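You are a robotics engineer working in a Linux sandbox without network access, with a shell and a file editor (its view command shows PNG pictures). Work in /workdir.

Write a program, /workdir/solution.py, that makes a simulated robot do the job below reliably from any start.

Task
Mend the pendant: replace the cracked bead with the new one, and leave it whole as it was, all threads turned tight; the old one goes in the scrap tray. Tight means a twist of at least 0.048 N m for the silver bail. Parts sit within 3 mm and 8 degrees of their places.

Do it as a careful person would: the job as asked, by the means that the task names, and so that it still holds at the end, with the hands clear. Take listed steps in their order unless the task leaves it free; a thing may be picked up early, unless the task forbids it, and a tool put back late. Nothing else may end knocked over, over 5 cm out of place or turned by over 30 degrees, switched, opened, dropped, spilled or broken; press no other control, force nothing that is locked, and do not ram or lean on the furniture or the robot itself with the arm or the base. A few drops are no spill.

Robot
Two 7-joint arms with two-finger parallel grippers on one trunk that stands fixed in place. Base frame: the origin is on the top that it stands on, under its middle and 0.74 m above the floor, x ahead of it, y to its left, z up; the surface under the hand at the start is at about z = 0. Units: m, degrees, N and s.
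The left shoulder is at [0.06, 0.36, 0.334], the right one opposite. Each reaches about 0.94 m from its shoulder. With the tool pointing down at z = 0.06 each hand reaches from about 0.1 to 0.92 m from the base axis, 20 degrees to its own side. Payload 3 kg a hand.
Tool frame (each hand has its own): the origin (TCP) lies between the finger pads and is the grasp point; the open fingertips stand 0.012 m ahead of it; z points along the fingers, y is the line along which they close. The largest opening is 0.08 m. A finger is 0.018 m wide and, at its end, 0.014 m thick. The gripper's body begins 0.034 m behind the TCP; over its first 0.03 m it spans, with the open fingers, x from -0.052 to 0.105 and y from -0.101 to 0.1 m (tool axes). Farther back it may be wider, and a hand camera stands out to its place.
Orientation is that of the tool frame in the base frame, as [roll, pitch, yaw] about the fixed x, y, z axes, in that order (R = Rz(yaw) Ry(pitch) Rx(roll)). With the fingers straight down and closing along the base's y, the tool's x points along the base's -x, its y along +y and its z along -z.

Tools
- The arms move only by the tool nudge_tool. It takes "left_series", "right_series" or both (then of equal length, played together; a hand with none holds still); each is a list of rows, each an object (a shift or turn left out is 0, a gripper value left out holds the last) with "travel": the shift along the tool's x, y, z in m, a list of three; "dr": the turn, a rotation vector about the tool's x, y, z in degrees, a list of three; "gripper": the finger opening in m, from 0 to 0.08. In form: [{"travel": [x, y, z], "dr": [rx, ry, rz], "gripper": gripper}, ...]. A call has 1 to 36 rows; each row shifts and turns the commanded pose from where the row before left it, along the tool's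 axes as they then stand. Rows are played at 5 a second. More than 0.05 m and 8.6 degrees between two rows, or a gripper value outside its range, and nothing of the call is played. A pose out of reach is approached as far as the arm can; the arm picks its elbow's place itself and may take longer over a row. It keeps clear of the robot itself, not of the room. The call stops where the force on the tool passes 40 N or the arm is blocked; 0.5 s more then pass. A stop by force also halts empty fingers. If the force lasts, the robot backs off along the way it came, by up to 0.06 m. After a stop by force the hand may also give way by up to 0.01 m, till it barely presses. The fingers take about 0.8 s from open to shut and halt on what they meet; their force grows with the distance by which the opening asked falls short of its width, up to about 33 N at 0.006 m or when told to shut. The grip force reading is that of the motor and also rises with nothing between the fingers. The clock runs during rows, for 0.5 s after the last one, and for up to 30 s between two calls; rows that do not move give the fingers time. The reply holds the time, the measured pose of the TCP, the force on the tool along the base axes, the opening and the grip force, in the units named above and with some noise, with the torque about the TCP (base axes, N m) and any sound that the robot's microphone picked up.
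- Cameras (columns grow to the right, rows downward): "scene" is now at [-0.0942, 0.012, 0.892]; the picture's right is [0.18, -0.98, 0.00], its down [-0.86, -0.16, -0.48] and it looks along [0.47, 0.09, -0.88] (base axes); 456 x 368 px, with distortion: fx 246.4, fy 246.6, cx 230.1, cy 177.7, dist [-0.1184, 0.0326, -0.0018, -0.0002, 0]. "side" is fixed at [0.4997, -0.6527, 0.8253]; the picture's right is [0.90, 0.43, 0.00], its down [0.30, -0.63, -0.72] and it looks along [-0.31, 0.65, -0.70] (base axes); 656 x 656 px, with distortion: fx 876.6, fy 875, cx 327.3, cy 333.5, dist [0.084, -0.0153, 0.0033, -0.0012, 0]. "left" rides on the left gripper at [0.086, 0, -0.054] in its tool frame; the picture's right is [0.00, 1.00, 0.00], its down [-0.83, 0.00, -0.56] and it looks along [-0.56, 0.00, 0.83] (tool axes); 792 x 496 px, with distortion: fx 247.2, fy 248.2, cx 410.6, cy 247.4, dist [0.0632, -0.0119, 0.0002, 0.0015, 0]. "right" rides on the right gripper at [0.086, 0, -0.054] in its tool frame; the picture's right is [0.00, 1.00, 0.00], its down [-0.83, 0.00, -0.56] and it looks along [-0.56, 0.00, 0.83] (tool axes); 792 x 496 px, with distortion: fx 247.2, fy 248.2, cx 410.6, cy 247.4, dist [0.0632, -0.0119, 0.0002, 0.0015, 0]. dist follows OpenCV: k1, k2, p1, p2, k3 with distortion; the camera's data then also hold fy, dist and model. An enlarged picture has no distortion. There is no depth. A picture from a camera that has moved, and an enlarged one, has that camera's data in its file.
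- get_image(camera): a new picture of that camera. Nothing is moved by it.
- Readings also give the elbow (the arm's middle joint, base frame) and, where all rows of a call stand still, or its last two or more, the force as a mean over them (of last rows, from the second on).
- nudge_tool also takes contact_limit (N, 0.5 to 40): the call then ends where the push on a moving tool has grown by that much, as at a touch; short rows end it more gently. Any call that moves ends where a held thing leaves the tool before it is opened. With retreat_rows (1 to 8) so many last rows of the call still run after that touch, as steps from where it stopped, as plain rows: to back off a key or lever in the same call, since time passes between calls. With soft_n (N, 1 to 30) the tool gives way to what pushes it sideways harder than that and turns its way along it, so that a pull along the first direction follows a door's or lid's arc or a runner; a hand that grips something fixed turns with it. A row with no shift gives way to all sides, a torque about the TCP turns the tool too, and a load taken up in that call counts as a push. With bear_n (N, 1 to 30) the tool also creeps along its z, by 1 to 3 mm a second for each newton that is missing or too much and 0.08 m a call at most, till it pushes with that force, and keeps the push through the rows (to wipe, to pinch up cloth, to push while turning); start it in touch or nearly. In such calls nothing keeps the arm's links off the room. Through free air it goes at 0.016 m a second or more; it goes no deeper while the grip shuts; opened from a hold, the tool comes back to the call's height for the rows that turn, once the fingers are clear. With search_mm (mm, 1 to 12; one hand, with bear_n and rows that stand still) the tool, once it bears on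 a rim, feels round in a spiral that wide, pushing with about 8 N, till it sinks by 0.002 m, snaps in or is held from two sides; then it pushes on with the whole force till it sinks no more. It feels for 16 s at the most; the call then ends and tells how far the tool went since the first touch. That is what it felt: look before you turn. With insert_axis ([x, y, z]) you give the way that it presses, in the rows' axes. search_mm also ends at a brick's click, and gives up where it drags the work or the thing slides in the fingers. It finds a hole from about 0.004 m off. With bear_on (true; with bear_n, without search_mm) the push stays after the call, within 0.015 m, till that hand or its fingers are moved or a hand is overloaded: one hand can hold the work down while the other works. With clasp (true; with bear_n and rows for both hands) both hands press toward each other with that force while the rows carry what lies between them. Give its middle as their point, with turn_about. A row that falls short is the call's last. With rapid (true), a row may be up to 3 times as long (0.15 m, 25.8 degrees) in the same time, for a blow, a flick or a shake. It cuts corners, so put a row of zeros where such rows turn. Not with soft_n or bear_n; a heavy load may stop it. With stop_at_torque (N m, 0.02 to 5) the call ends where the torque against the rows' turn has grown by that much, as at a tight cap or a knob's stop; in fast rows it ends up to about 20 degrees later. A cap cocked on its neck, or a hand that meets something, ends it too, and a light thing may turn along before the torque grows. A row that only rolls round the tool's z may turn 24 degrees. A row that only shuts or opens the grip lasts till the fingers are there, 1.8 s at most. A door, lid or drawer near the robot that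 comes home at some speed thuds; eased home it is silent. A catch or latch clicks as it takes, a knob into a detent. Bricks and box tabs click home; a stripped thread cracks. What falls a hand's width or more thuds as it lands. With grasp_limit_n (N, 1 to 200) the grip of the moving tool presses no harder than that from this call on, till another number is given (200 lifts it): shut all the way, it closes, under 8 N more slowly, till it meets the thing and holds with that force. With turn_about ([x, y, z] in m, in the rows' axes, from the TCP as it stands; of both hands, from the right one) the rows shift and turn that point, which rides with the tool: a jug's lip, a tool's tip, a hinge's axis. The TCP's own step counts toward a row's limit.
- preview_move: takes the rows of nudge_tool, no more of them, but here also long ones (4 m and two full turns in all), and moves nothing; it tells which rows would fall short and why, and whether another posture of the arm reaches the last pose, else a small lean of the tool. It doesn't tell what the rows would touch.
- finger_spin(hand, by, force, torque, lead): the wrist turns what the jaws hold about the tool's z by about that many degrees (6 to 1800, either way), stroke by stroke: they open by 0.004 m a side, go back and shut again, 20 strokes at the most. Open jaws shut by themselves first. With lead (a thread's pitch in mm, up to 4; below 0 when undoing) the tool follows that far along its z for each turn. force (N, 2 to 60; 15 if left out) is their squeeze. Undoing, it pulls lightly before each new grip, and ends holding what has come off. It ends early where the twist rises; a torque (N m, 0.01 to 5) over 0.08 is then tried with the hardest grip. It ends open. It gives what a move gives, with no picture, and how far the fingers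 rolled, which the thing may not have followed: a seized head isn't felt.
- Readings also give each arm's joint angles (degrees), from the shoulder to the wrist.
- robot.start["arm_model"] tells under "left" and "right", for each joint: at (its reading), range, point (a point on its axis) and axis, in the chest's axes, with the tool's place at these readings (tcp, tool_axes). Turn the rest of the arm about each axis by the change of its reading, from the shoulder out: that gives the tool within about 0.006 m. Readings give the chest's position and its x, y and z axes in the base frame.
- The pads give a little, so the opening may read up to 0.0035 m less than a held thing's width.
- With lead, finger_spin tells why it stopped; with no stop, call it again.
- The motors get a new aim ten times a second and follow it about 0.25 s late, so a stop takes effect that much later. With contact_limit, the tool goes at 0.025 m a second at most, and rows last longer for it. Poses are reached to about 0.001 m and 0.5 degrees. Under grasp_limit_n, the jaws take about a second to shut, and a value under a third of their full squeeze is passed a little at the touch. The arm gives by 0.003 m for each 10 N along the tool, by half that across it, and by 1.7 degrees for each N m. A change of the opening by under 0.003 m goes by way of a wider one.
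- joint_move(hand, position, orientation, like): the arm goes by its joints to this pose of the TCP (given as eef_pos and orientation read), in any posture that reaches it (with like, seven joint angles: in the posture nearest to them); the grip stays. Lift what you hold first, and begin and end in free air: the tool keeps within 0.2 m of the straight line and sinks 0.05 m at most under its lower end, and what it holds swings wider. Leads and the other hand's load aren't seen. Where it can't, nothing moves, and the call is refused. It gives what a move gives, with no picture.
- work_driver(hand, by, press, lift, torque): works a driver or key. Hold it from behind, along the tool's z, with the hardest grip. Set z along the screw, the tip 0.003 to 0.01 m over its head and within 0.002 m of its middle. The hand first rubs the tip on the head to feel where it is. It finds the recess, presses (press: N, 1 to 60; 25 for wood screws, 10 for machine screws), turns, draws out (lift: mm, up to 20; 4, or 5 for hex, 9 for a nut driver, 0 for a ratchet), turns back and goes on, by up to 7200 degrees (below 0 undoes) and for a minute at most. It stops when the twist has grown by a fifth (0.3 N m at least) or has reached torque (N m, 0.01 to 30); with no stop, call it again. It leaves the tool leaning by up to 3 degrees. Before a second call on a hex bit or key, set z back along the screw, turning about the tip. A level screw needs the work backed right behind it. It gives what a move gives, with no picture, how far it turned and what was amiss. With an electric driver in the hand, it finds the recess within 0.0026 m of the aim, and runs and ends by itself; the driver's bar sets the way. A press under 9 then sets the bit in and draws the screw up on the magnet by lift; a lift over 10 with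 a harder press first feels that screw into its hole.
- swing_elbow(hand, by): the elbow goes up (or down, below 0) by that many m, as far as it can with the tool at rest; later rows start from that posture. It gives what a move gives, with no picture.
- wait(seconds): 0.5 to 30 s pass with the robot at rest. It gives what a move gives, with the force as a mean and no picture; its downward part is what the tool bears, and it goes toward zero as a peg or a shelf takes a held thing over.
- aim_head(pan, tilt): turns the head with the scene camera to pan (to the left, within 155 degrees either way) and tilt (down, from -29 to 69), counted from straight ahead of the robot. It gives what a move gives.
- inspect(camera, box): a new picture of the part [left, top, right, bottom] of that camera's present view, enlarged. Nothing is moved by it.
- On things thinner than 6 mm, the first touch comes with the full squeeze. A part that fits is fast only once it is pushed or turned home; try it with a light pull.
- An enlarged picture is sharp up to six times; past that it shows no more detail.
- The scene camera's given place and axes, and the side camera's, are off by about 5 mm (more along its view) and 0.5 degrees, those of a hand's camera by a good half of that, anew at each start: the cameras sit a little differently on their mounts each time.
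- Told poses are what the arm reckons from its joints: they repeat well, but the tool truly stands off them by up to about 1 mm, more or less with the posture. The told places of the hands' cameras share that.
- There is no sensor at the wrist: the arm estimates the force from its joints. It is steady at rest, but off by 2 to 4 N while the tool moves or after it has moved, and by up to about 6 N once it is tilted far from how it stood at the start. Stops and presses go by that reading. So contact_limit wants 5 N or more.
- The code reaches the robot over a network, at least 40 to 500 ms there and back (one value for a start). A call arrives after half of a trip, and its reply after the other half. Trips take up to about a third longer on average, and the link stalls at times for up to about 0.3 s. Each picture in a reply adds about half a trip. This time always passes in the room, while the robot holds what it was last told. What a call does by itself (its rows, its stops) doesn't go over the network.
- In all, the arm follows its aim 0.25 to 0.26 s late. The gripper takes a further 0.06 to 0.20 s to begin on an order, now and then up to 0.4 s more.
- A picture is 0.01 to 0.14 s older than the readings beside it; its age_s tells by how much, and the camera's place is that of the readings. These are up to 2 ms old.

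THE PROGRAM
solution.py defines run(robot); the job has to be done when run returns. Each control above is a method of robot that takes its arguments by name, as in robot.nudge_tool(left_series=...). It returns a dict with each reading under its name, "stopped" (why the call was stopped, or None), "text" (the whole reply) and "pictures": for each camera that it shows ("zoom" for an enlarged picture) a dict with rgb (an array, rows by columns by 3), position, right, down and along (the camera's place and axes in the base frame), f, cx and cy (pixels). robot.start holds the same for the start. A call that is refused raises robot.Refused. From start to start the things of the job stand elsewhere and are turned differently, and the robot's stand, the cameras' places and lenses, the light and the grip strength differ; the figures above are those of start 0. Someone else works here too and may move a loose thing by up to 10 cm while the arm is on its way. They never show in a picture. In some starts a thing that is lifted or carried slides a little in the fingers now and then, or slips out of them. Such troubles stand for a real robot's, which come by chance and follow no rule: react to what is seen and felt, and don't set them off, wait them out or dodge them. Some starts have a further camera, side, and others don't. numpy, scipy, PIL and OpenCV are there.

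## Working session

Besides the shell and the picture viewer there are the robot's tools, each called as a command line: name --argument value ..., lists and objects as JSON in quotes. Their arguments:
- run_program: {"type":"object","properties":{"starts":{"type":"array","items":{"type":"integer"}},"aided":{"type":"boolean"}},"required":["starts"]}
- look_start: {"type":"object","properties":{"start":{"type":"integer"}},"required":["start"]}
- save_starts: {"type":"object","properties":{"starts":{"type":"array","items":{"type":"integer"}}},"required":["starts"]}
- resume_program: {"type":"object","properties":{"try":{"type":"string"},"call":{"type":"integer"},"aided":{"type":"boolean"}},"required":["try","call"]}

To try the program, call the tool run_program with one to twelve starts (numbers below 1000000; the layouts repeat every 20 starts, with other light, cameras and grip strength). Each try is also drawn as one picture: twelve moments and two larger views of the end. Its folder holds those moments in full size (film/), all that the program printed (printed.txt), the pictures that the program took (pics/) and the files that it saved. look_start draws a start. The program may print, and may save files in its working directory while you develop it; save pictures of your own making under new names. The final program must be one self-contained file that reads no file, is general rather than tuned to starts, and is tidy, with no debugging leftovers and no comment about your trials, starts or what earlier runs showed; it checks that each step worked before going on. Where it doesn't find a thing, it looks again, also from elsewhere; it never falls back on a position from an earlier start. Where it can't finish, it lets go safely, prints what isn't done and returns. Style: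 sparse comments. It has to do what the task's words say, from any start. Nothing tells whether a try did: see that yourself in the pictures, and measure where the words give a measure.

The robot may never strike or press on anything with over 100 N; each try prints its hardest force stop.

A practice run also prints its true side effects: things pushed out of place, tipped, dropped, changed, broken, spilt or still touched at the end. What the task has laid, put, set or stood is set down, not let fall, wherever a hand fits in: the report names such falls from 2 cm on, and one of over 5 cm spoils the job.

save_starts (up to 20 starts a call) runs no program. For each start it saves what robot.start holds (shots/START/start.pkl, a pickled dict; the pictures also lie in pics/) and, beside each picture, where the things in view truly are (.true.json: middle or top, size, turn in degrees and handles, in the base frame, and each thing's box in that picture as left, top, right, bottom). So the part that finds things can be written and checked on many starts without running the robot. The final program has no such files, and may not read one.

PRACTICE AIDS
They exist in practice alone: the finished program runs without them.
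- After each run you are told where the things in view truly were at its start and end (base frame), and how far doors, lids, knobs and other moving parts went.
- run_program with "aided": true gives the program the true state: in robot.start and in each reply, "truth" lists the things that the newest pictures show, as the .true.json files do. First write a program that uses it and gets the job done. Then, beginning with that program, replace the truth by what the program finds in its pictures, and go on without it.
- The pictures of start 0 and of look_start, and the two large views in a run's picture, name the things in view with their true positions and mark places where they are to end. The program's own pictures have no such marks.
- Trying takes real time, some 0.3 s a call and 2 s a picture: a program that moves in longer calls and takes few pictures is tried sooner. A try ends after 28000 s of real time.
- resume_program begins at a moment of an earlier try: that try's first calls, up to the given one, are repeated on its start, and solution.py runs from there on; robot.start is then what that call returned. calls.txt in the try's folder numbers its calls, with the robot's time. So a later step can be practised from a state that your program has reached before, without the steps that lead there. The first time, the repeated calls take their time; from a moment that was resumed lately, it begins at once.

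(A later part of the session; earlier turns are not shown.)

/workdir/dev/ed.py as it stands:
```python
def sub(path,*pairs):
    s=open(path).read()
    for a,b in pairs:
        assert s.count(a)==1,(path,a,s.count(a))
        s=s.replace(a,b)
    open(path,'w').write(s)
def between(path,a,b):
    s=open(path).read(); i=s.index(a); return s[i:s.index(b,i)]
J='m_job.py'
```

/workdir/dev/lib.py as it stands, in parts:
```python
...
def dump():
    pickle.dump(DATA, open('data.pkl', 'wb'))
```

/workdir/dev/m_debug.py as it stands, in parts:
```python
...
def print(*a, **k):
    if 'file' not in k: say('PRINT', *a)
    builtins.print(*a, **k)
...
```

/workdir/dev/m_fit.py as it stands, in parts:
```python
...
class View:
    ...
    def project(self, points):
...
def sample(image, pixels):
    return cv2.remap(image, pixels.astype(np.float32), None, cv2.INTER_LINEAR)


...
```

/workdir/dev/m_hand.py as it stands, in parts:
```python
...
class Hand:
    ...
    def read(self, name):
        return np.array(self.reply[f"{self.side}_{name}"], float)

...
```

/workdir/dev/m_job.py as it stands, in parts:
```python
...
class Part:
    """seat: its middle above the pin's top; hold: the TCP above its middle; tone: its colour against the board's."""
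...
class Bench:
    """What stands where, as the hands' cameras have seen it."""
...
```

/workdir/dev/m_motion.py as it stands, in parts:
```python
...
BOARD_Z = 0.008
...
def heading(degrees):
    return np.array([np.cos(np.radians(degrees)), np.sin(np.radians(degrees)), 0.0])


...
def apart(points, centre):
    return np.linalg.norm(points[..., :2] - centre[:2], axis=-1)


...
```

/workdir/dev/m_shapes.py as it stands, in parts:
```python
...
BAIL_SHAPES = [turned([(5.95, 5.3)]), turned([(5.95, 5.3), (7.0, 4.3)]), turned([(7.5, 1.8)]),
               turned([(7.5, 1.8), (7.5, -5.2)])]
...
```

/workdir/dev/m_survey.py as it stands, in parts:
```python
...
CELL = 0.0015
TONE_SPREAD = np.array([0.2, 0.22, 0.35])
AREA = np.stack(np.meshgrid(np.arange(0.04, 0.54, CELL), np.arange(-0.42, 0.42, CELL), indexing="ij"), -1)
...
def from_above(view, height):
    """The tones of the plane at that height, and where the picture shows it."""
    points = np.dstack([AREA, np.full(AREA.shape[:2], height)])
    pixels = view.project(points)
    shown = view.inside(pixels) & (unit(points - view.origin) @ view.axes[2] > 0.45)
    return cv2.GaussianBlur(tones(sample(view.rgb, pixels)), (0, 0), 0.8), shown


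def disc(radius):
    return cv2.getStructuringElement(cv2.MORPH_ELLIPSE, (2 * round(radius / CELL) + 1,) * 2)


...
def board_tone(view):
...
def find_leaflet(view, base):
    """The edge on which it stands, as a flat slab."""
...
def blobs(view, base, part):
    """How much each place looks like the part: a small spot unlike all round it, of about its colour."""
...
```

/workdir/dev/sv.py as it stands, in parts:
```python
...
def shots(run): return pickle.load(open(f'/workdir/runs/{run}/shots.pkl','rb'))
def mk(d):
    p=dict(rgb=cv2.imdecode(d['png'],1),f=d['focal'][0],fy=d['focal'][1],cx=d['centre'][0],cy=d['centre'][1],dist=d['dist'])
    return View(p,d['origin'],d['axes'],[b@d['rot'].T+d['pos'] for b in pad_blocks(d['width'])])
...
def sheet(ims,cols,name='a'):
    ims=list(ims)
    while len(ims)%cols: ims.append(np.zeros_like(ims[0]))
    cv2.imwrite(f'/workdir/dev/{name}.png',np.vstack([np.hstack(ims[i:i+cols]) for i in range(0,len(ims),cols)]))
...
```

```bash
cd /workdir; grep -A22 "DROP amber" runs/022_start45/log.txt | cut -c1-210; for s in 41 47 48 49 51; do echo == $s; grep -A14 "DROP bail" runs/022_start$s/log.txt | grep "spin\|DROP\|sight" | cut -c1-200; done
```

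```text
 260.1 DROP amber bead [ 0.2344 -0.0501  0.1901]
 260.1 PRINT amber bead: the left hand stopped: the held thing left the tool (INJECTED)
 264.0 STEP amber bead lost -> loose
 267.4   pin -15 fit [ 0.2104 -0.0198  0.1392] score 0.63 moved [0.5, -0.3, 0.0] n=1 up [0.0, 0.0, 1.0] [0.21, -0.02, 0.074]
 267.4   on_seat False fit [ 0.2092 -0.0212  0.1047] score 0.09 moved [-1.2, -1.4, -0.0] n=1 up [-0.0, -0.0, 1.0] [] true [0.235, -0.05, 0.033] tilt 0 yaw -119.0
 271.7 survey board [ 0.1885 -0.0180] [0.1005 0.1995] tray [0.2245 0.1230] pin [ 0.2104 -0.0198  0.1392] leaf [ 0.4007 -0.1238]
 271.7   measure amber bead True fit [ 0.2349 -0.0490  0.0295] score 0.81 moved [3.7, -1.2, 0.0] n=1 up [0.0, -0.0, 1.0] [[0.66, -1.47, -0.0], 2.1] true [0.235, -0.05, 0.033] tilt 0 yaw -119.0 ring -0.0
 271.7 STEP cracked bead pin -> tray
 276.4   pin -15 fit [ 0.2104 -0.0195  0.1392] score 0.63 moved [-0.0, 0.3, 0.0] n=1 up [0.0, -0.0, 1.0] [0.21, -0.02, 0.074]
 284.1   lower short -0.1 [ 0.2133 -0.0201  0.0968] [-1.2, 0.4, 0.1]
 286.5   grasp cracked bead w 0.0206 [-0.0020 -0.0000  0.0070]
 289.3 STEP cracked bead held -> tray
 289.3   choose left (array([0.2244, 0.1231, 0.0294]), -48, 15, 'room', 0.88)
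 300.2 nudge_tool {'contact_limit': 7} [0.2264, 0.1204, 0.0289] [0.6, 0.7, 0.3] w 0.0206 rolled None | stopped in row 6 (left hand): the force on the tool changed by as much as was asked; the c
 300.2   lower short 7.5 [0.2264 0.1204 0.0289] [0.6, 0.7, 0.3]
 305.2   scrapped True [0.2287 0.1175 0.0200] true [0.228, 0.118, 0.02] tilt 0 yaw -120.0
 305.2 STEP new bead loose -> pin
 305.2   choose left (array([ 0.1635, -0.2093,  0.0250]), 3, 30, 'room', 0.92)
 313.6   measure new bead True fit [ 0.1638 -0.2115  0.0160] score 0.75 moved [0.3, -2.3, 0.0] n=1 up [0.0, 0.0, 1.0] [[-0.6, -0.34, -0.25], 1.3] true [0.164, -0.212, 0.016] tilt 0 yaw -7.0 ring -0.0
 317.5   lower short -0.2 [ 0.1643 -0.2118  0.0248] [-0.7, 1.5, -0.8]
 320.1   grasp new bead w 0.0213 [-0.0039  0.0000  0.0079]
 321.9 STEP new bead held -> pin
 321.9   choose left (array([ 0.2656, -0.0901,  0.0243]), -6, 30, 'room', 0.98)
== 41
 146.3 DROP bail [0.2092 0.0798 0.1673]
 163.7   sight fit [0.2100 0.0796 0.1421] score 0.68 moved [0.4, -0.1, 0.9] n=1 up [-0.0, 0.0, 1.0] [0.21, 0.08, 0.074] true [0.21, 0.08, 0.148] tilt 0 yaw 93.0
 172.0   sight fit [0.2099 0.0795 0.1425] score 0.69 moved [-0.1, -0.2, 1.3] n=1 up [0.0, -0.0, 1.0] [0.21, 0.08, 0.074] true [0.21, 0.08, 0.148] tilt 0 yaw 93.0
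 192.7   after spin -126.0 vice 53.0
 192.7 finger_spin {'hand': 'right', 'by': -1800, 'force': 15, 'lead': -0.8} [0.2097, 0.0796, 0.1562] [-0.8, 0.1, -1.0] w 0.0139 rolled -241.0 | it has come off its thread and is still held
== 47
 153.8 DROP bail [ 0.2089 -0.0198  0.1704]
 167.9   sight fit [ 0.2095 -0.0200  0.1427] score 0.66 moved [0.2, -0.3, 0.7] n=1 up [-0.0, 0.0, 1.0] [0.21, -0.02, 0.074] true [0.21, -0.02, 0.148] tilt 0 yaw 11.0
 176.5   sight fit [ 0.2096 -0.0198  0.1429] score 0.65 moved [0.1, 0.2, 0.8] n=1 up [-0.0, 0.0, 1.0] [0.21, -0.02, 0.074] true [0.21, -0.02, 0.148] tilt 0 yaw 11.0
 197.7   after spin -169.0 vice -90.0
 197.7 finger_spin {'hand': 'left', 'by': -1800, 'force': 15, 'lead': -0.8} [0.2093, -0.0199, 0.1555] [-0.2, -0.3, 1.0] w 0.0144 rolled -230.0 | it has come off its thread and is still held
== 48
 158.2 DROP bail [0.2101 0.0805 0.1706]
 176.2   sight fit [0.2100 0.0803 0.1428] score 0.69 moved [0.3, 0.7, 1.3] n=1 up [-0.0, 0.0, 1.0] [0.21, 0.08, 0.074] true [0.21, 0.08, 0.148] tilt 0 yaw 87.0
 184.8   sight fit [0.2099 0.0803 0.1425] score 0.65 moved [-0.1, -0.0, 1.0] n=1 up [-0.0, 0.0, 1.0] [0.21, 0.08, 0.074] true [0.21, 0.08, 0.148] tilt 0 yaw 87.0
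 265.3   after spin -117.0 vice 16.0
 265.3 finger_spin {'hand': 'right', 'by': -1800, 'force': 15, 'lead': -0.8} [0.2119, 0.079, 0.1583] [-1.4, -0.7, -0.8] w 0.0138 rolled -749.0 | it has come off its thread and is still held
== 49
 156.2 DROP bail [ 0.2100 -0.0204  0.1705]
 171.4   sight fit [ 0.2100 -0.0196  0.1425] score 0.66 moved [-0.2, 0.3, 0.6] n=1 up [0.0, 0.0, 1.0] [0.21, -0.02, 0.074] true [0.21, -0.02, 0.148] tilt 0 yaw 1.0
 180.5   sight fit [ 0.2101 -0.0196  0.1427] score 0.66 moved [0.1, 0.0, 0.8] n=1 up [0.0, 0.0, 1.0] [0.21, -0.02, 0.074] true [0.21, -0.02, 0.148] tilt 0 yaw 1.0
 228.5   after spin 146.0 vice -39.0
 228.5 finger_spin {'hand': 'left', 'by': -1800, 'force': 15, 'lead': -0.8} [0.2044, -0.0224, 0.1578] [-1.4, -0.2, 0.1] w 0.0138 rolled -590.0 | it has come off its thread and is still held
== 51
 144.7 DROP bail [ 0.2103 -0.0195  0.1710]
 161.4   sight fit [ 0.2094 -0.0199  0.1434] score 0.68 moved [-0.5, -0.4, 1.0] n=1 up [-0.0, 0.0, 1.0] [0.21, -0.02, 0.074] true [0.21, -0.02, 0.148] tilt 0 yaw 30.0
 170.2   sight fit [ 0.2096 -0.0196  0.1432] score 0.70 moved [0.2, 0.2, 0.7] n=1 up [-0.0, -0.0, 1.0] [0.21, -0.02, 0.074] true [0.21, -0.02, 0.148] tilt 0 yaw 30.0
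 197.2   after spin -147.0 vice -89.0
 197.2 finger_spin {'hand': 'right', 'by': -1800, 'force': 15, 'lead': -0.8} [0.2099, -0.0196, 0.1561] [0.7, -0.2, -2.1] w 0.0141 rolled -420.0 | it has come off its thread and is still held
```

```bash
cd /workdir/dev; cat sv.py; python - <<'E'
import pickle
S=pickle.load(open('/workdir/runs/022_start46/shots.pkl','rb'))
import cv2
for i,s in enumerate(S):
    if s['t']>395: print(i,s['t'],s['tag'],s['dist'] is not None,cv2.imdecode(s['png'],1).shape,s['pos'].round(3),s['point'])
E
```

```text
import pickle,sys,numpy as np,cv2,time
np.set_printoptions(precision=4,suppress=True,linewidth=200)
for m in ('m_motion','m_fit','m_shapes','m_survey','m_hand','m_job'): exec(open(f'/workdir/dev/{m}.py').read())
def shots(run): return pickle.load(open(f'/workdir/runs/{run}/shots.pkl','rb'))
def mk(d):
    p=dict(rgb=cv2.imdecode(d['png'],1),f=d['focal'][0],fy=d['focal'][1],cx=d['centre'][0],cy=d['centre'][1],dist=d['dist'])
    return View(p,d['origin'],d['axes'],[b@d['rot'].T+d['pos'] for b in pad_blocks(d['width'])])
def at(run,t,k=0): return [d for d in shots(run) if abs(d['t']-t)<.06][k]
def draw(view,items=(),k=.5,text='',gamma=.7):
    im=(255*(view.rgb[:,:,::-1]/255.)**gamma).astype('uint8'); im=cv2.resize(im,(int(792*k),int(496*k)),interpolation=cv2.INTER_AREA); k=im.shape[1]/view.rgb.shape[1]
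    for shapes,pos,axes,colour in items:
        P,N=outline(view,shapes,pos,axes); px=(view.project(P@axes.T+pos)+.5)*k-.5
        for p in px: cv2.circle(im,(int(round(p[0]*8)),int(round(p[1]*8))),6,colour,-1,cv2.LINE_AA,3)
    im=im[::-1,::-1].copy(); cv2.putText(im,text,(3,14),0,.45,(0,255,255),1); return im
def sheet(ims,cols,name='a'):
    ims=list(ims)
    while len(ims)%cols: ims.append(np.zeros_like(ims[0]))
    cv2.imwrite(f'/workdir/dev/{name}.png',np.vstack([np.hstack(ims[i:i+cols]) for i in range(0,len(ims),cols)]))
G=(0,255,0); RED=(0,0,255); I3=np.eye(3)
28 401.2 black bead|lost|pin False (498, 792, 3) [0.211 0.08  0.169] [0.21045828 0.08013025 0.15029568]
29 401.2 black bead|lost|pin False (498, 792, 3) [0.211 0.08  0.169] [0.21033745 0.07991823 0.11779568]
30 404.6 black bead|lost|pin True (496, 792, 3) [ 0.21 -0.    0.32] None
31 404.6 black bead|lost|pin False (498, 792, 3) [ 0.21 -0.    0.32] [0.22   0.219  0.0158]
```

```bash
cd /workdir/dev; cat > t17.py <<'E'
exec(open('sv.py').read())
import glob,re
class R: start=None
def parts():
    b=Bench.__new__(Bench)
    return {'silver bail':Part("bail", 0.0075, 0.012, 0.0, 0.008, (0.17, -0.34, 0.5), BAIL_SHAPES),'pink bead':Part("pink bead", 0.007, 0.01, -0.012, 0.009, (0.5, -0.26, 0.45)),'black bead':Part("black bead", 0.0078, 0.011, -0.0225, 0.0085, (0.2, -0.3, -0.4)),'amber bead':Part("amber bead", 0.009, 0.013, -0.0345, 0.0075, (0.68, -1.0, 0.0)),'new bead':Part("new bead", 0.011, 0.016, -0.049, 0.009, (-0.75, -0.3, 0.1))}
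P=parts()
data=[]
for f in sorted(glob.glob('/workdir/runs/02[012]*/shots.pkl')):
    run=f.split('/')[-2]; S=shots(run); base=None
    for d in S:
        if d['dist'] is None or d['pos'][2]<.1: continue
        v=mk(d)
        if base is None: base=board_tone(v)
        tr={k:np.array(t['centre']) for k,t in d['truth'].items() if abs((t['at'] or 0)-d['t'])<.3}
        data.append((run,d,base,tr))
pickle.dump(data,open('wide.pkl','wb')); print(len(data))
E
python t17.py; cat > t18.py <<'E'
exec(open('t17.py').read().split('data=[]')[0])
data=pickle.load(open('wide.pkl','rb'))
ims=[]
for run,d,base,tr in data:
    if (run,round(d['t'],1)) in [('022_start46',404.6),('022_start41',242.6),('022_start51',475.6),('022_start48',317.8)]:
        v=mk(d); name=d['tag'].split('|')[0]; part=P[name]
        like=blobs(v,base,part); z=BOARD_Z+part.radius
        top=sample(v.rgb,v.project(np.dstack([AREA,np.full(AREA.shape[:2],z)])))
        top=(255*(top[:,:,::-1]/255.)**.6).astype('uint8')
        c=np.round((tr[name][:2]-AREA[0,0])/CELL).astype(int)
        L=cv2.applyColorMap(np.clip(like*128,0,255).astype('uint8'),cv2.COLORMAP_INFERNO)
        for im in(top,L): cv2.circle(im,(int(c[1]),int(c[0])),14,(0,255,0),1)
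        ims+=[top[::-1,::-1],L[::-1,::-1]]; print(run,name,like[c[0]-4:c[0]+5,c[1]-4:c[1]+5].max(),like.max())
sheet(ims,2)
E
python t18.py
```

```text
154Traceback (most recent call last):
  File "/workdir/dev/t18.py", line 10, in <module>
    c=np.round((tr[name][:2]-AREA[0,0])/CELL).astype(int)
                ~~^^^^^^
KeyError: 'pink bead'
```

View /workdir/dev/a.png

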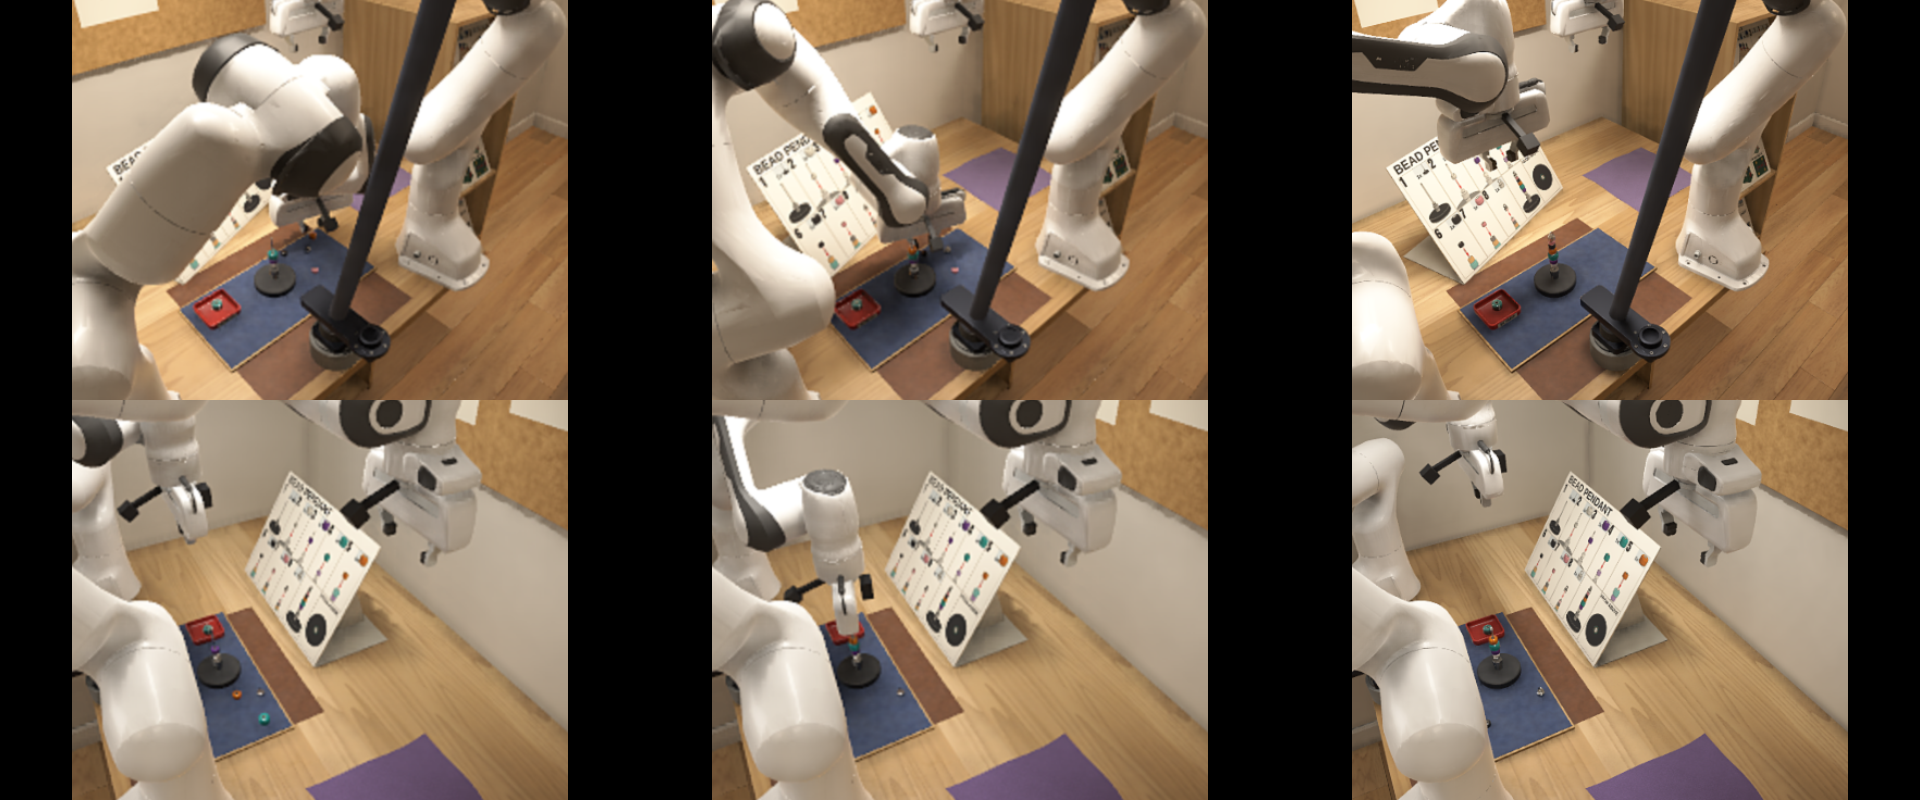

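```bash
cd /workdir/dev; python - <<'E'
from ed import *
sub('t17.py',("        tr={k:np.array(t['centre']) for k,t in d['truth'].items() if abs((t['at'] or 0)-d['t'])<.3}\n",
"""        tr={}
        for k in P:
            a=d['truth'].get(k); b=next((e['truth'][k] for e in S if k in e['truth'] and (e['truth'][k]['at'] or 0)>=d['t']-.1),None)
            if a and (b is None or np.linalg.norm(np.subtract(a['centre'],b['centre']))<.005): tr[k]=np.array(a['centre'])
            elif b and b['at']-d['t']<1: tr[k]=np.array(b['centre'])
"""))
sub('t18.py',("data=pickle.load(open('wide.pkl','rb'))","data=pickle.load(open('wide.pkl','rb'))"))
E
python t17.py; python t18.py
```

```text
154
022_start41 pink bead 1.1747222268499977 1.888919242972476
022_start46 black bead 0.97153461813761 2.9257725245241892
022_start48 pink bead 1.1155175597976754 1.9539780295679277
022_start51 black bead 0.8824778209104586 2.6208406894328427
```

View /workdir/dev/a.png

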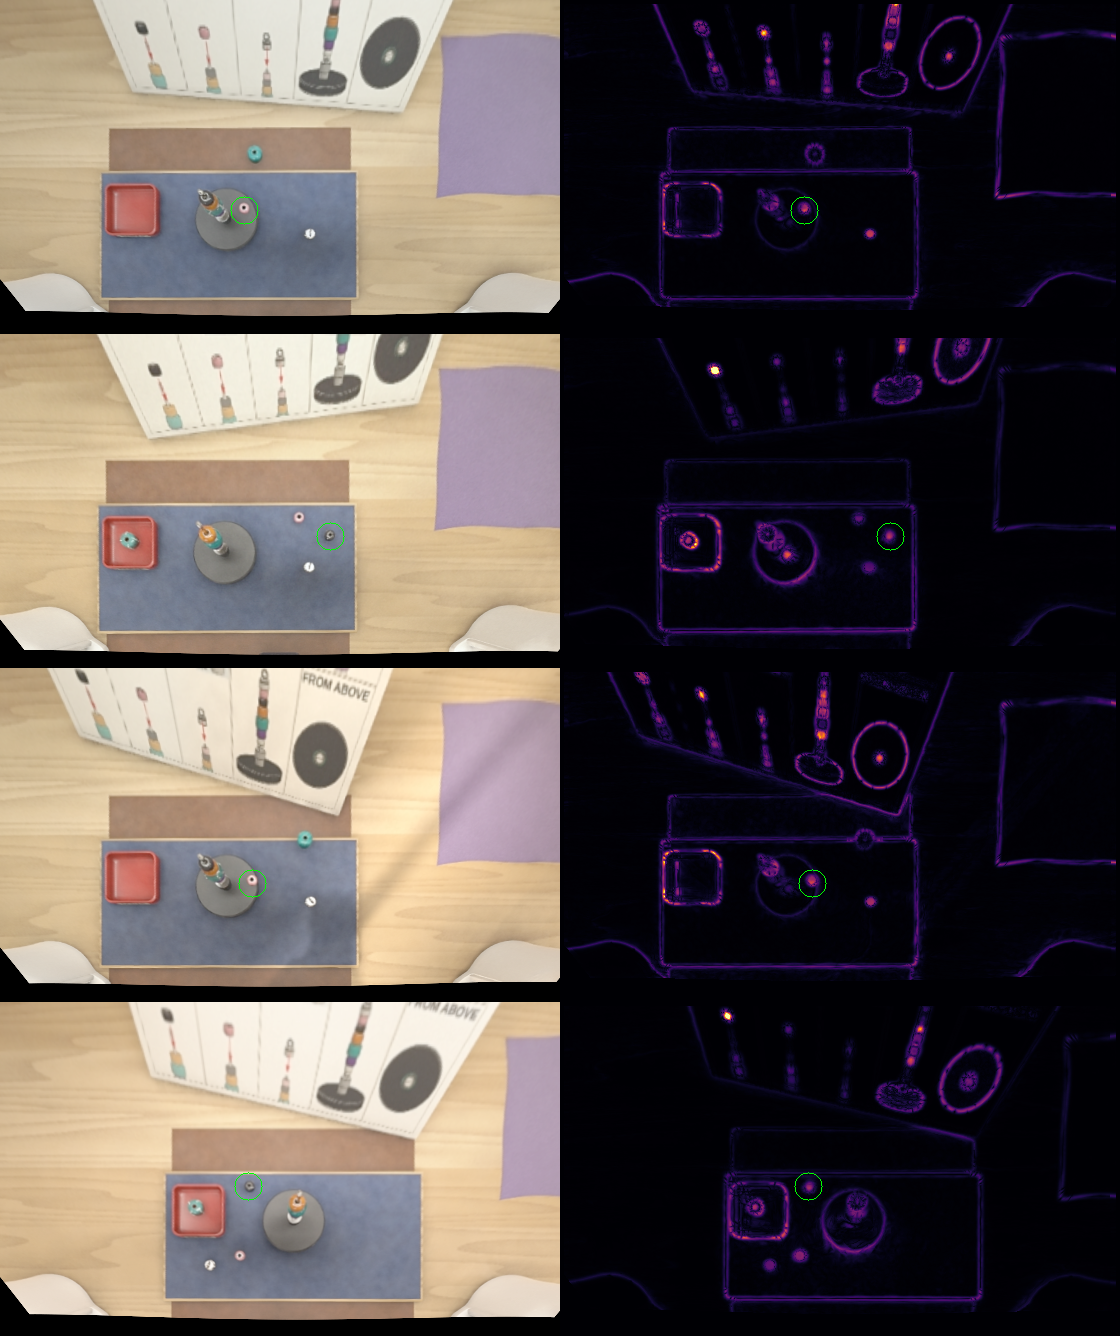

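```bash
cd /workdir/dev; cat > t19.py <<'E'
exec(open('t17.py').read().split('data=[]')[0])
data=pickle.load(open('wide.pkl','rb'))
def blobs2(view, base, part, k=0, sm=0.003, gap=0.006):
    tone, shown = from_above(view, BOARD_Z + part.radius)
    spot = disc(0.7 * part.radius)
    tone = (tone - base) / TONE_SPREAD
    middle = cv2.filter2D(tone, -1, spot / spot.sum())
    steps = []
    for a in range(0, 180, 30):
        shift = np.round(heading(a)[:2] * (part.radius + gap) / CELL).astype(int)
        one, other = (np.roll(tone, s * shift, (0, 1)) - middle for s in (1, -1))
        across = other - one
        share = np.clip(-(one * across).sum(-1) / ((across ** 2).sum(-1) + 1e-6), 0, 1)
        steps.append(np.linalg.norm(one + share[..., None] * across, axis=-1))
    unlike = np.linalg.norm(middle - np.array(part.tone) / TONE_SPREAD, axis=-1)
    like = np.minimum(np.sort(steps, 0)[k], 3) / (1 + unlike ** 2 / 3) * ndimage.binary_erosion(shown, iterations=4)
    return ndimage.gaussian_filter(like, sm / CELL) if sm else like
from collections import defaultdict
V={'old':blobs,'k0':lambda *a:blobs2(*a,0,0),'k0s':lambda *a:blobs2(*a,0,.002),'k1s':lambda *a:blobs2(*a,1,.002),'k1s3':lambda *a:blobs2(*a,1,.003),'k2s':lambda *a:blobs2(*a,2,.002)}
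res=defaultdict(list)
for run,d,base,tr in data:
    v=mk(d); leaf=find_leaflet(v,base)
    loose={k:p for k,p in tr.items() if p[2]<.04}
    for name,p in loose.items():
        part=P[name]
        if name=='new bead' and len(res[name,'old'])>25 and run[:3]=='022': continue
        h=BOARD_Z+part.radius
        onmap=lambda q:v.origin+(q-v.origin)*(v.origin[2]-h)/(v.origin[2]-q[2])
        for key,f in V.items():
            like=f(v,base,part)
            for k,q in loose.items():
                if k!=name: like[apart(AREA,onmap(q))<.012]=0
            if leaf:
                e=AREA-leaf.centre; back=e@heading(leaf.turn)[:2]
                like[(back>0)&(np.abs(e@heading(leaf.turn+90)[:2])<leaf.half[1]+back)]=0
            d2=apart(AREA,onmap(p)); t=like[d2<.006].max() if (d2<.006).any() else 0; o=like[d2>.015].max()
            rank=0; L=like.copy()
            while rank<9:
                s=AREA[np.unravel_index(L.argmax(),L.shape)]
                if apart(s,onmap(p))<.008: break
                L[apart(AREA,s)<.012]=0; rank+=1
            res[name,key].append((rank,t,o,run,d['t']))
for (name,key),r in res.items():
    a=np.array([x[:3] for x in r]); print(name,key,len(r),'ranks',np.bincount(a[:,0].astype(int),minlength=10),'true',np.percentile(a[:,1],[0,10,50]).round(2),'other',np.percentile(a[:,2],[50,90]).round(2))
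for (name,key),r in res.items():
    if key=='k1s': print(name,[(x[3],round(x[4]),x[0],round(x[1],2)) for x in r if x[0]>3])
E
time python t19.py
```

```text
new bead old 65 ranks [45  0  0  0  0  0  0  0  0 20] true [0.   0.   1.93] other [0.52 1.08]
new bead k0 65 ranks [44  0  1  0  0  0  0  0  0 20] true [0.   0.   1.61] other [0.39 0.75]
new bead k0s 65 ranks [45  0  0  0  0  0  0  0  0 20] true [0.   0.   1.23] other [0.26 0.68]
new bead k1s 65 ranks [45  0  0  0  0  0  0  0  0 20] true [0.   0.   1.34] other [0.37 0.79]
new bead k1s3 65 ranks [45  0  0  0  0  0  0  0  0 20] true [0.   0.   1.14] other [0.33 0.72]
new bead k2s 65 ranks [46  0  0  0  0  0  0  0  0 19] true [0.  0.  1.5] other [0.44 0.93]
silver bail old 103 ranks [42 17  9  3  4  2  2  3  0 21] true [0.   0.26 1.72] other [1.76 2.13]
silver bail k0 103 ranks [75  7  2  0  0  1  0  0  0 18] true [0.   0.03 1.57] other [1.13 1.56]
silver bail k0s 103 ranks [75  5  3  0  0  1  1  0  0 18] true [0.   0.02 1.18] other [0.66 0.91]
silver bail k1s 103 ranks [81  3  1  0  0  0  0  0  0 18] true [0.   0.04 1.45] other [0.88 1.14]
silver bail k1s3 103 ranks [81  3  1  0  0  0  0  0  0 18] true [0.   0.04 1.22] other [0.68 0.89]
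silver bail k2s 103 ranks [69  8  4  1  2  1  0  0  0 18] true [0.   0.05 1.58] other [1.23 1.76]
pink bead old 100 ranks [35 18 10  9  5  6  3  3  0 11] true [0.   0.85 1.56] other [1.62 2.22]
pink bead k0 100 ranks [81  8  2  0  0  0  0  0  0  9] true [0.   0.39 1.42] other [0.81 1.45]
pink bead k0s 100 ranks [85  4  2  1  1  0  0  0  0  7] true [0.   0.32 1.16] other [0.55 1.06]
pink bead k1s 100 ranks [77  9  4  1  0  0  0  0  0  9] true [0.   0.37 1.25] other [0.76 1.23]
pink bead k1s3 100 ranks [78  9  4  0  0  0  0  0  1  8] true [0.   0.33 1.05] other [0.63 0.99]
pink bead k2s 100 ranks [76  9  3  0  2  1  0  0  0  9] true [0.   0.48 1.34] other [0.93 1.42]
black bead old 86 ranks [ 6  6  3  8  2  5  5  1  4 46] true [0.   0.36 1.17] other [2.02 2.5 ]
black bead k0 86 ranks [23 27 11  6  3  3  1  0  0 12] true [0.   0.18 1.08] other [1.36 1.94]
black bead k0s 86 ranks [44 22  3  4  1  1  0  0  1 10] true [0.   0.18 0.86] other [0.9  1.21]
black bead k1s 86 ranks [23 22  7  9  5  2  4  1  0 13] true [0.   0.25 0.92] other [1.18 1.6 ]
black bead k1s3 86 ranks [27 16  7 11  4  5  2  2  0 12] true [0.   0.22 0.79] other [0.94 1.34]
black bead k2s 86 ranks [16 17 12  6  3  7  6  2  3 14] true [0.   0.27 0.97] other [1.35 1.8 ]
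amber bead old 77 ranks [62  1  0  2  0  0  0  0  0 12] true [0.   0.   1.56] other [0.66 1.12]
amber bead k0 77 ranks [63  2  0  0  0  0  0  0  0 12] true [0.   0.   1.56] other [0.48 1.01]
amber bead k0s 77 ranks [60  2  0  0  0  0  0  0  0 15] true [0.   0.09 1.29] other [0.37 0.84]
amber bead k1s 77 ranks [60  2  0  0  0  0  0  0  0 15] true [0.   0.12 1.36] other [0.45 0.9 ]
amber bead k1s3 77 ranks [60  2  0  0  0  0  0  0  0 15] true [0.   0.12 1.11] other [0.36 0.73]
amber bead k2s 77 ranks [60  2  0  0  0  0  0  0  0 15] true [0.   0.14 1.37] other [0.52 0.97]
new bead [('020_start10', 295, 9, np.float64(0.0)), ('020_start13', 288, 9, np.float64(0.0)), ('020_start16', 286, 9, np.float64(0.0)), ('020_start4', 278, 9, np.float64(0.0)), ('020_start6', 270, 9, np.float64(0.0)), ('020_start7', 268, 9, np.float64(0.0)), ('020_start9', 295, 9, np.float64(0.0)), ('021_start24', 278, 9, np.float64(0.0)), ('021_start24', 288, 9, np.float64(0.0)), ('021_start27', 313, 9, np.float64(0.02)), ('021_start27', 325, 9, np.float64(0.01)), ('021_start29', 286, 9, np.float64(0.0)), ('021_start29', 296, 9, np.float64(0.0)), ('021_start30', 269, 9, np.float64(0.0)), ('021_start30', 277, 9, np.float64(0.0)), ('021_start36', 285, 9, np.float64(0.0)), ('021_start36', 295, 9, np.float64(0.0)), ('021_start37', 260, 9, np.float64(0.11)), ('021_start37', 268, 9, np.float64(0.13)), ('021_start38', 297, 9, np.float64(0.53))]
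silver bail [('020_start15', 281, 9, np.float64(0.06)), ('021_start24', 278, 9, np.float64(0.0)), ('021_start24', 288, 9, np.float64(0.0)), ('021_start25', 300, 9, np.float64(0.41)), ('021_start25', 311, 9, np.float64(0.15)), ('021_start29', 286, 9, np.float64(0.27)), ('021_start29', 296, 9, np.float64(0.05)), ('021_start37', 260, 9, np.float64(0.02)), ('021_start37', 268, 9, np.float64(0.01)), ('022_start40', 503, 9, np.float64(0.02)), ('022_start40', 514, 9, np.float64(0.03)), ('022_start42', 272, 9, np.float64(0.02)), ('022_start42', 281, 9, np.float64(0.01)), ('022_start43', 294, 9, np.float64(0.33)), ('022_start45', 305, 9, np.float64(0.58)), ('022_start49', 357, 9, np.float64(0.0)), ('022_start49', 367, 9, np.float64(0.0)), ('022_start51', 494, 9, np.float64(0.0))]
pink bead [('020_start15', 281, 9, np.float64(0.05)), ('021_start38', 288, 9, np.float64(0.01)), ('021_start38', 297, 9, np.float64(0.02)), ('022_start41', 254, 9, np.float64(0.29)), ('022_start48', 427, 9, np.float64(0.25)), ('022_start48', 436, 9, np.float64(0.25)), ('022_start50', 283, 9, np.float64(0.38)), ('022_start50', 292, 9, np.float64(0.31)), ('022_start51', 494, 9, np.float64(0.07))]
black bead [('020_start13', 288, 9, np.float64(0.0)), ('020_start16', 286, 4, np.float64(1.06)), ('020_start9', 295, 5, np.float64(1.05)), ('021_start28', 281, 9, np.float64(0.78)), ('021_start28', 291, 9, np.float64(0.75)), ('021_start30', 277, 4, np.float64(0.81)), ('021_start32', 308, 6, np.float64(0.86)), ('021_start34', 281, 7, np.float64(0.79)), ('021_start34', 291, 6, np.float64(0.75)), ('021_start36', 295, 4, np.float64(1.02)), ('021_start37', 268, 4, np.float64(0.8)), ('022_start40', 514, 9, np.float64(0.02)), ('022_start43', 284, 9, np.float64(0.03)), ('022_start43', 294, 9, np.float64(0.02)), ('022_start45',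 295, 9, np.float64(0.63)), ('022_start45', 305, 9, np.float64(0.02)), ('022_start48', 427, 9, np.float64(0.6)), ('022_start48', 436, 5, np.float64(0.76)), ('022_start49', 357, 9, np.float64(0.0)), ('022_start49', 367, 9, np.float64(0.0)), ('022_start51', 346, 6, np.float64(1.09)), ('022_start51', 356, 4, np.float64(1.14)), ('022_start51', 487, 6, np.float64(0.6)), ('022_start53', 287, 9, np.float64(0.0)), ('022_start53', 297, 9, np.float64(0.0))]
amber bead [('020_start13', 288, 9, np.float64(0.12)), ('020_start4', 278, 9, np.float64(0.24)), ('020_start7', 268, 9, np.float64(0.38)), ('021_start25', 311, 9, np.float64(0.16)), ('021_start29', 296, 9, np.float64(0.02)), ('022_start42', 272, 9, np.float64(0.11)), ('022_start42', 281, 9, np.float64(0.12)), ('022_start43', 294, 9, np.float64(0.01)), ('022_start45', 305, 9, np.float64(0.66)), ('022_start47', 321, 9, np.float64(0.08)), ('022_start47', 330, 9, np.float64(0.45)), ('022_start49', 357, 9, np.float64(0.0)), ('022_start49', 367, 9, np.float64(0.0)), ('022_start53', 287, 9, np.float64(0.0)), ('022_start53', 297, 9, np.float64(0.0))]
real	8m1.445s
user	7m44.768s
sys	0m13.051s
```

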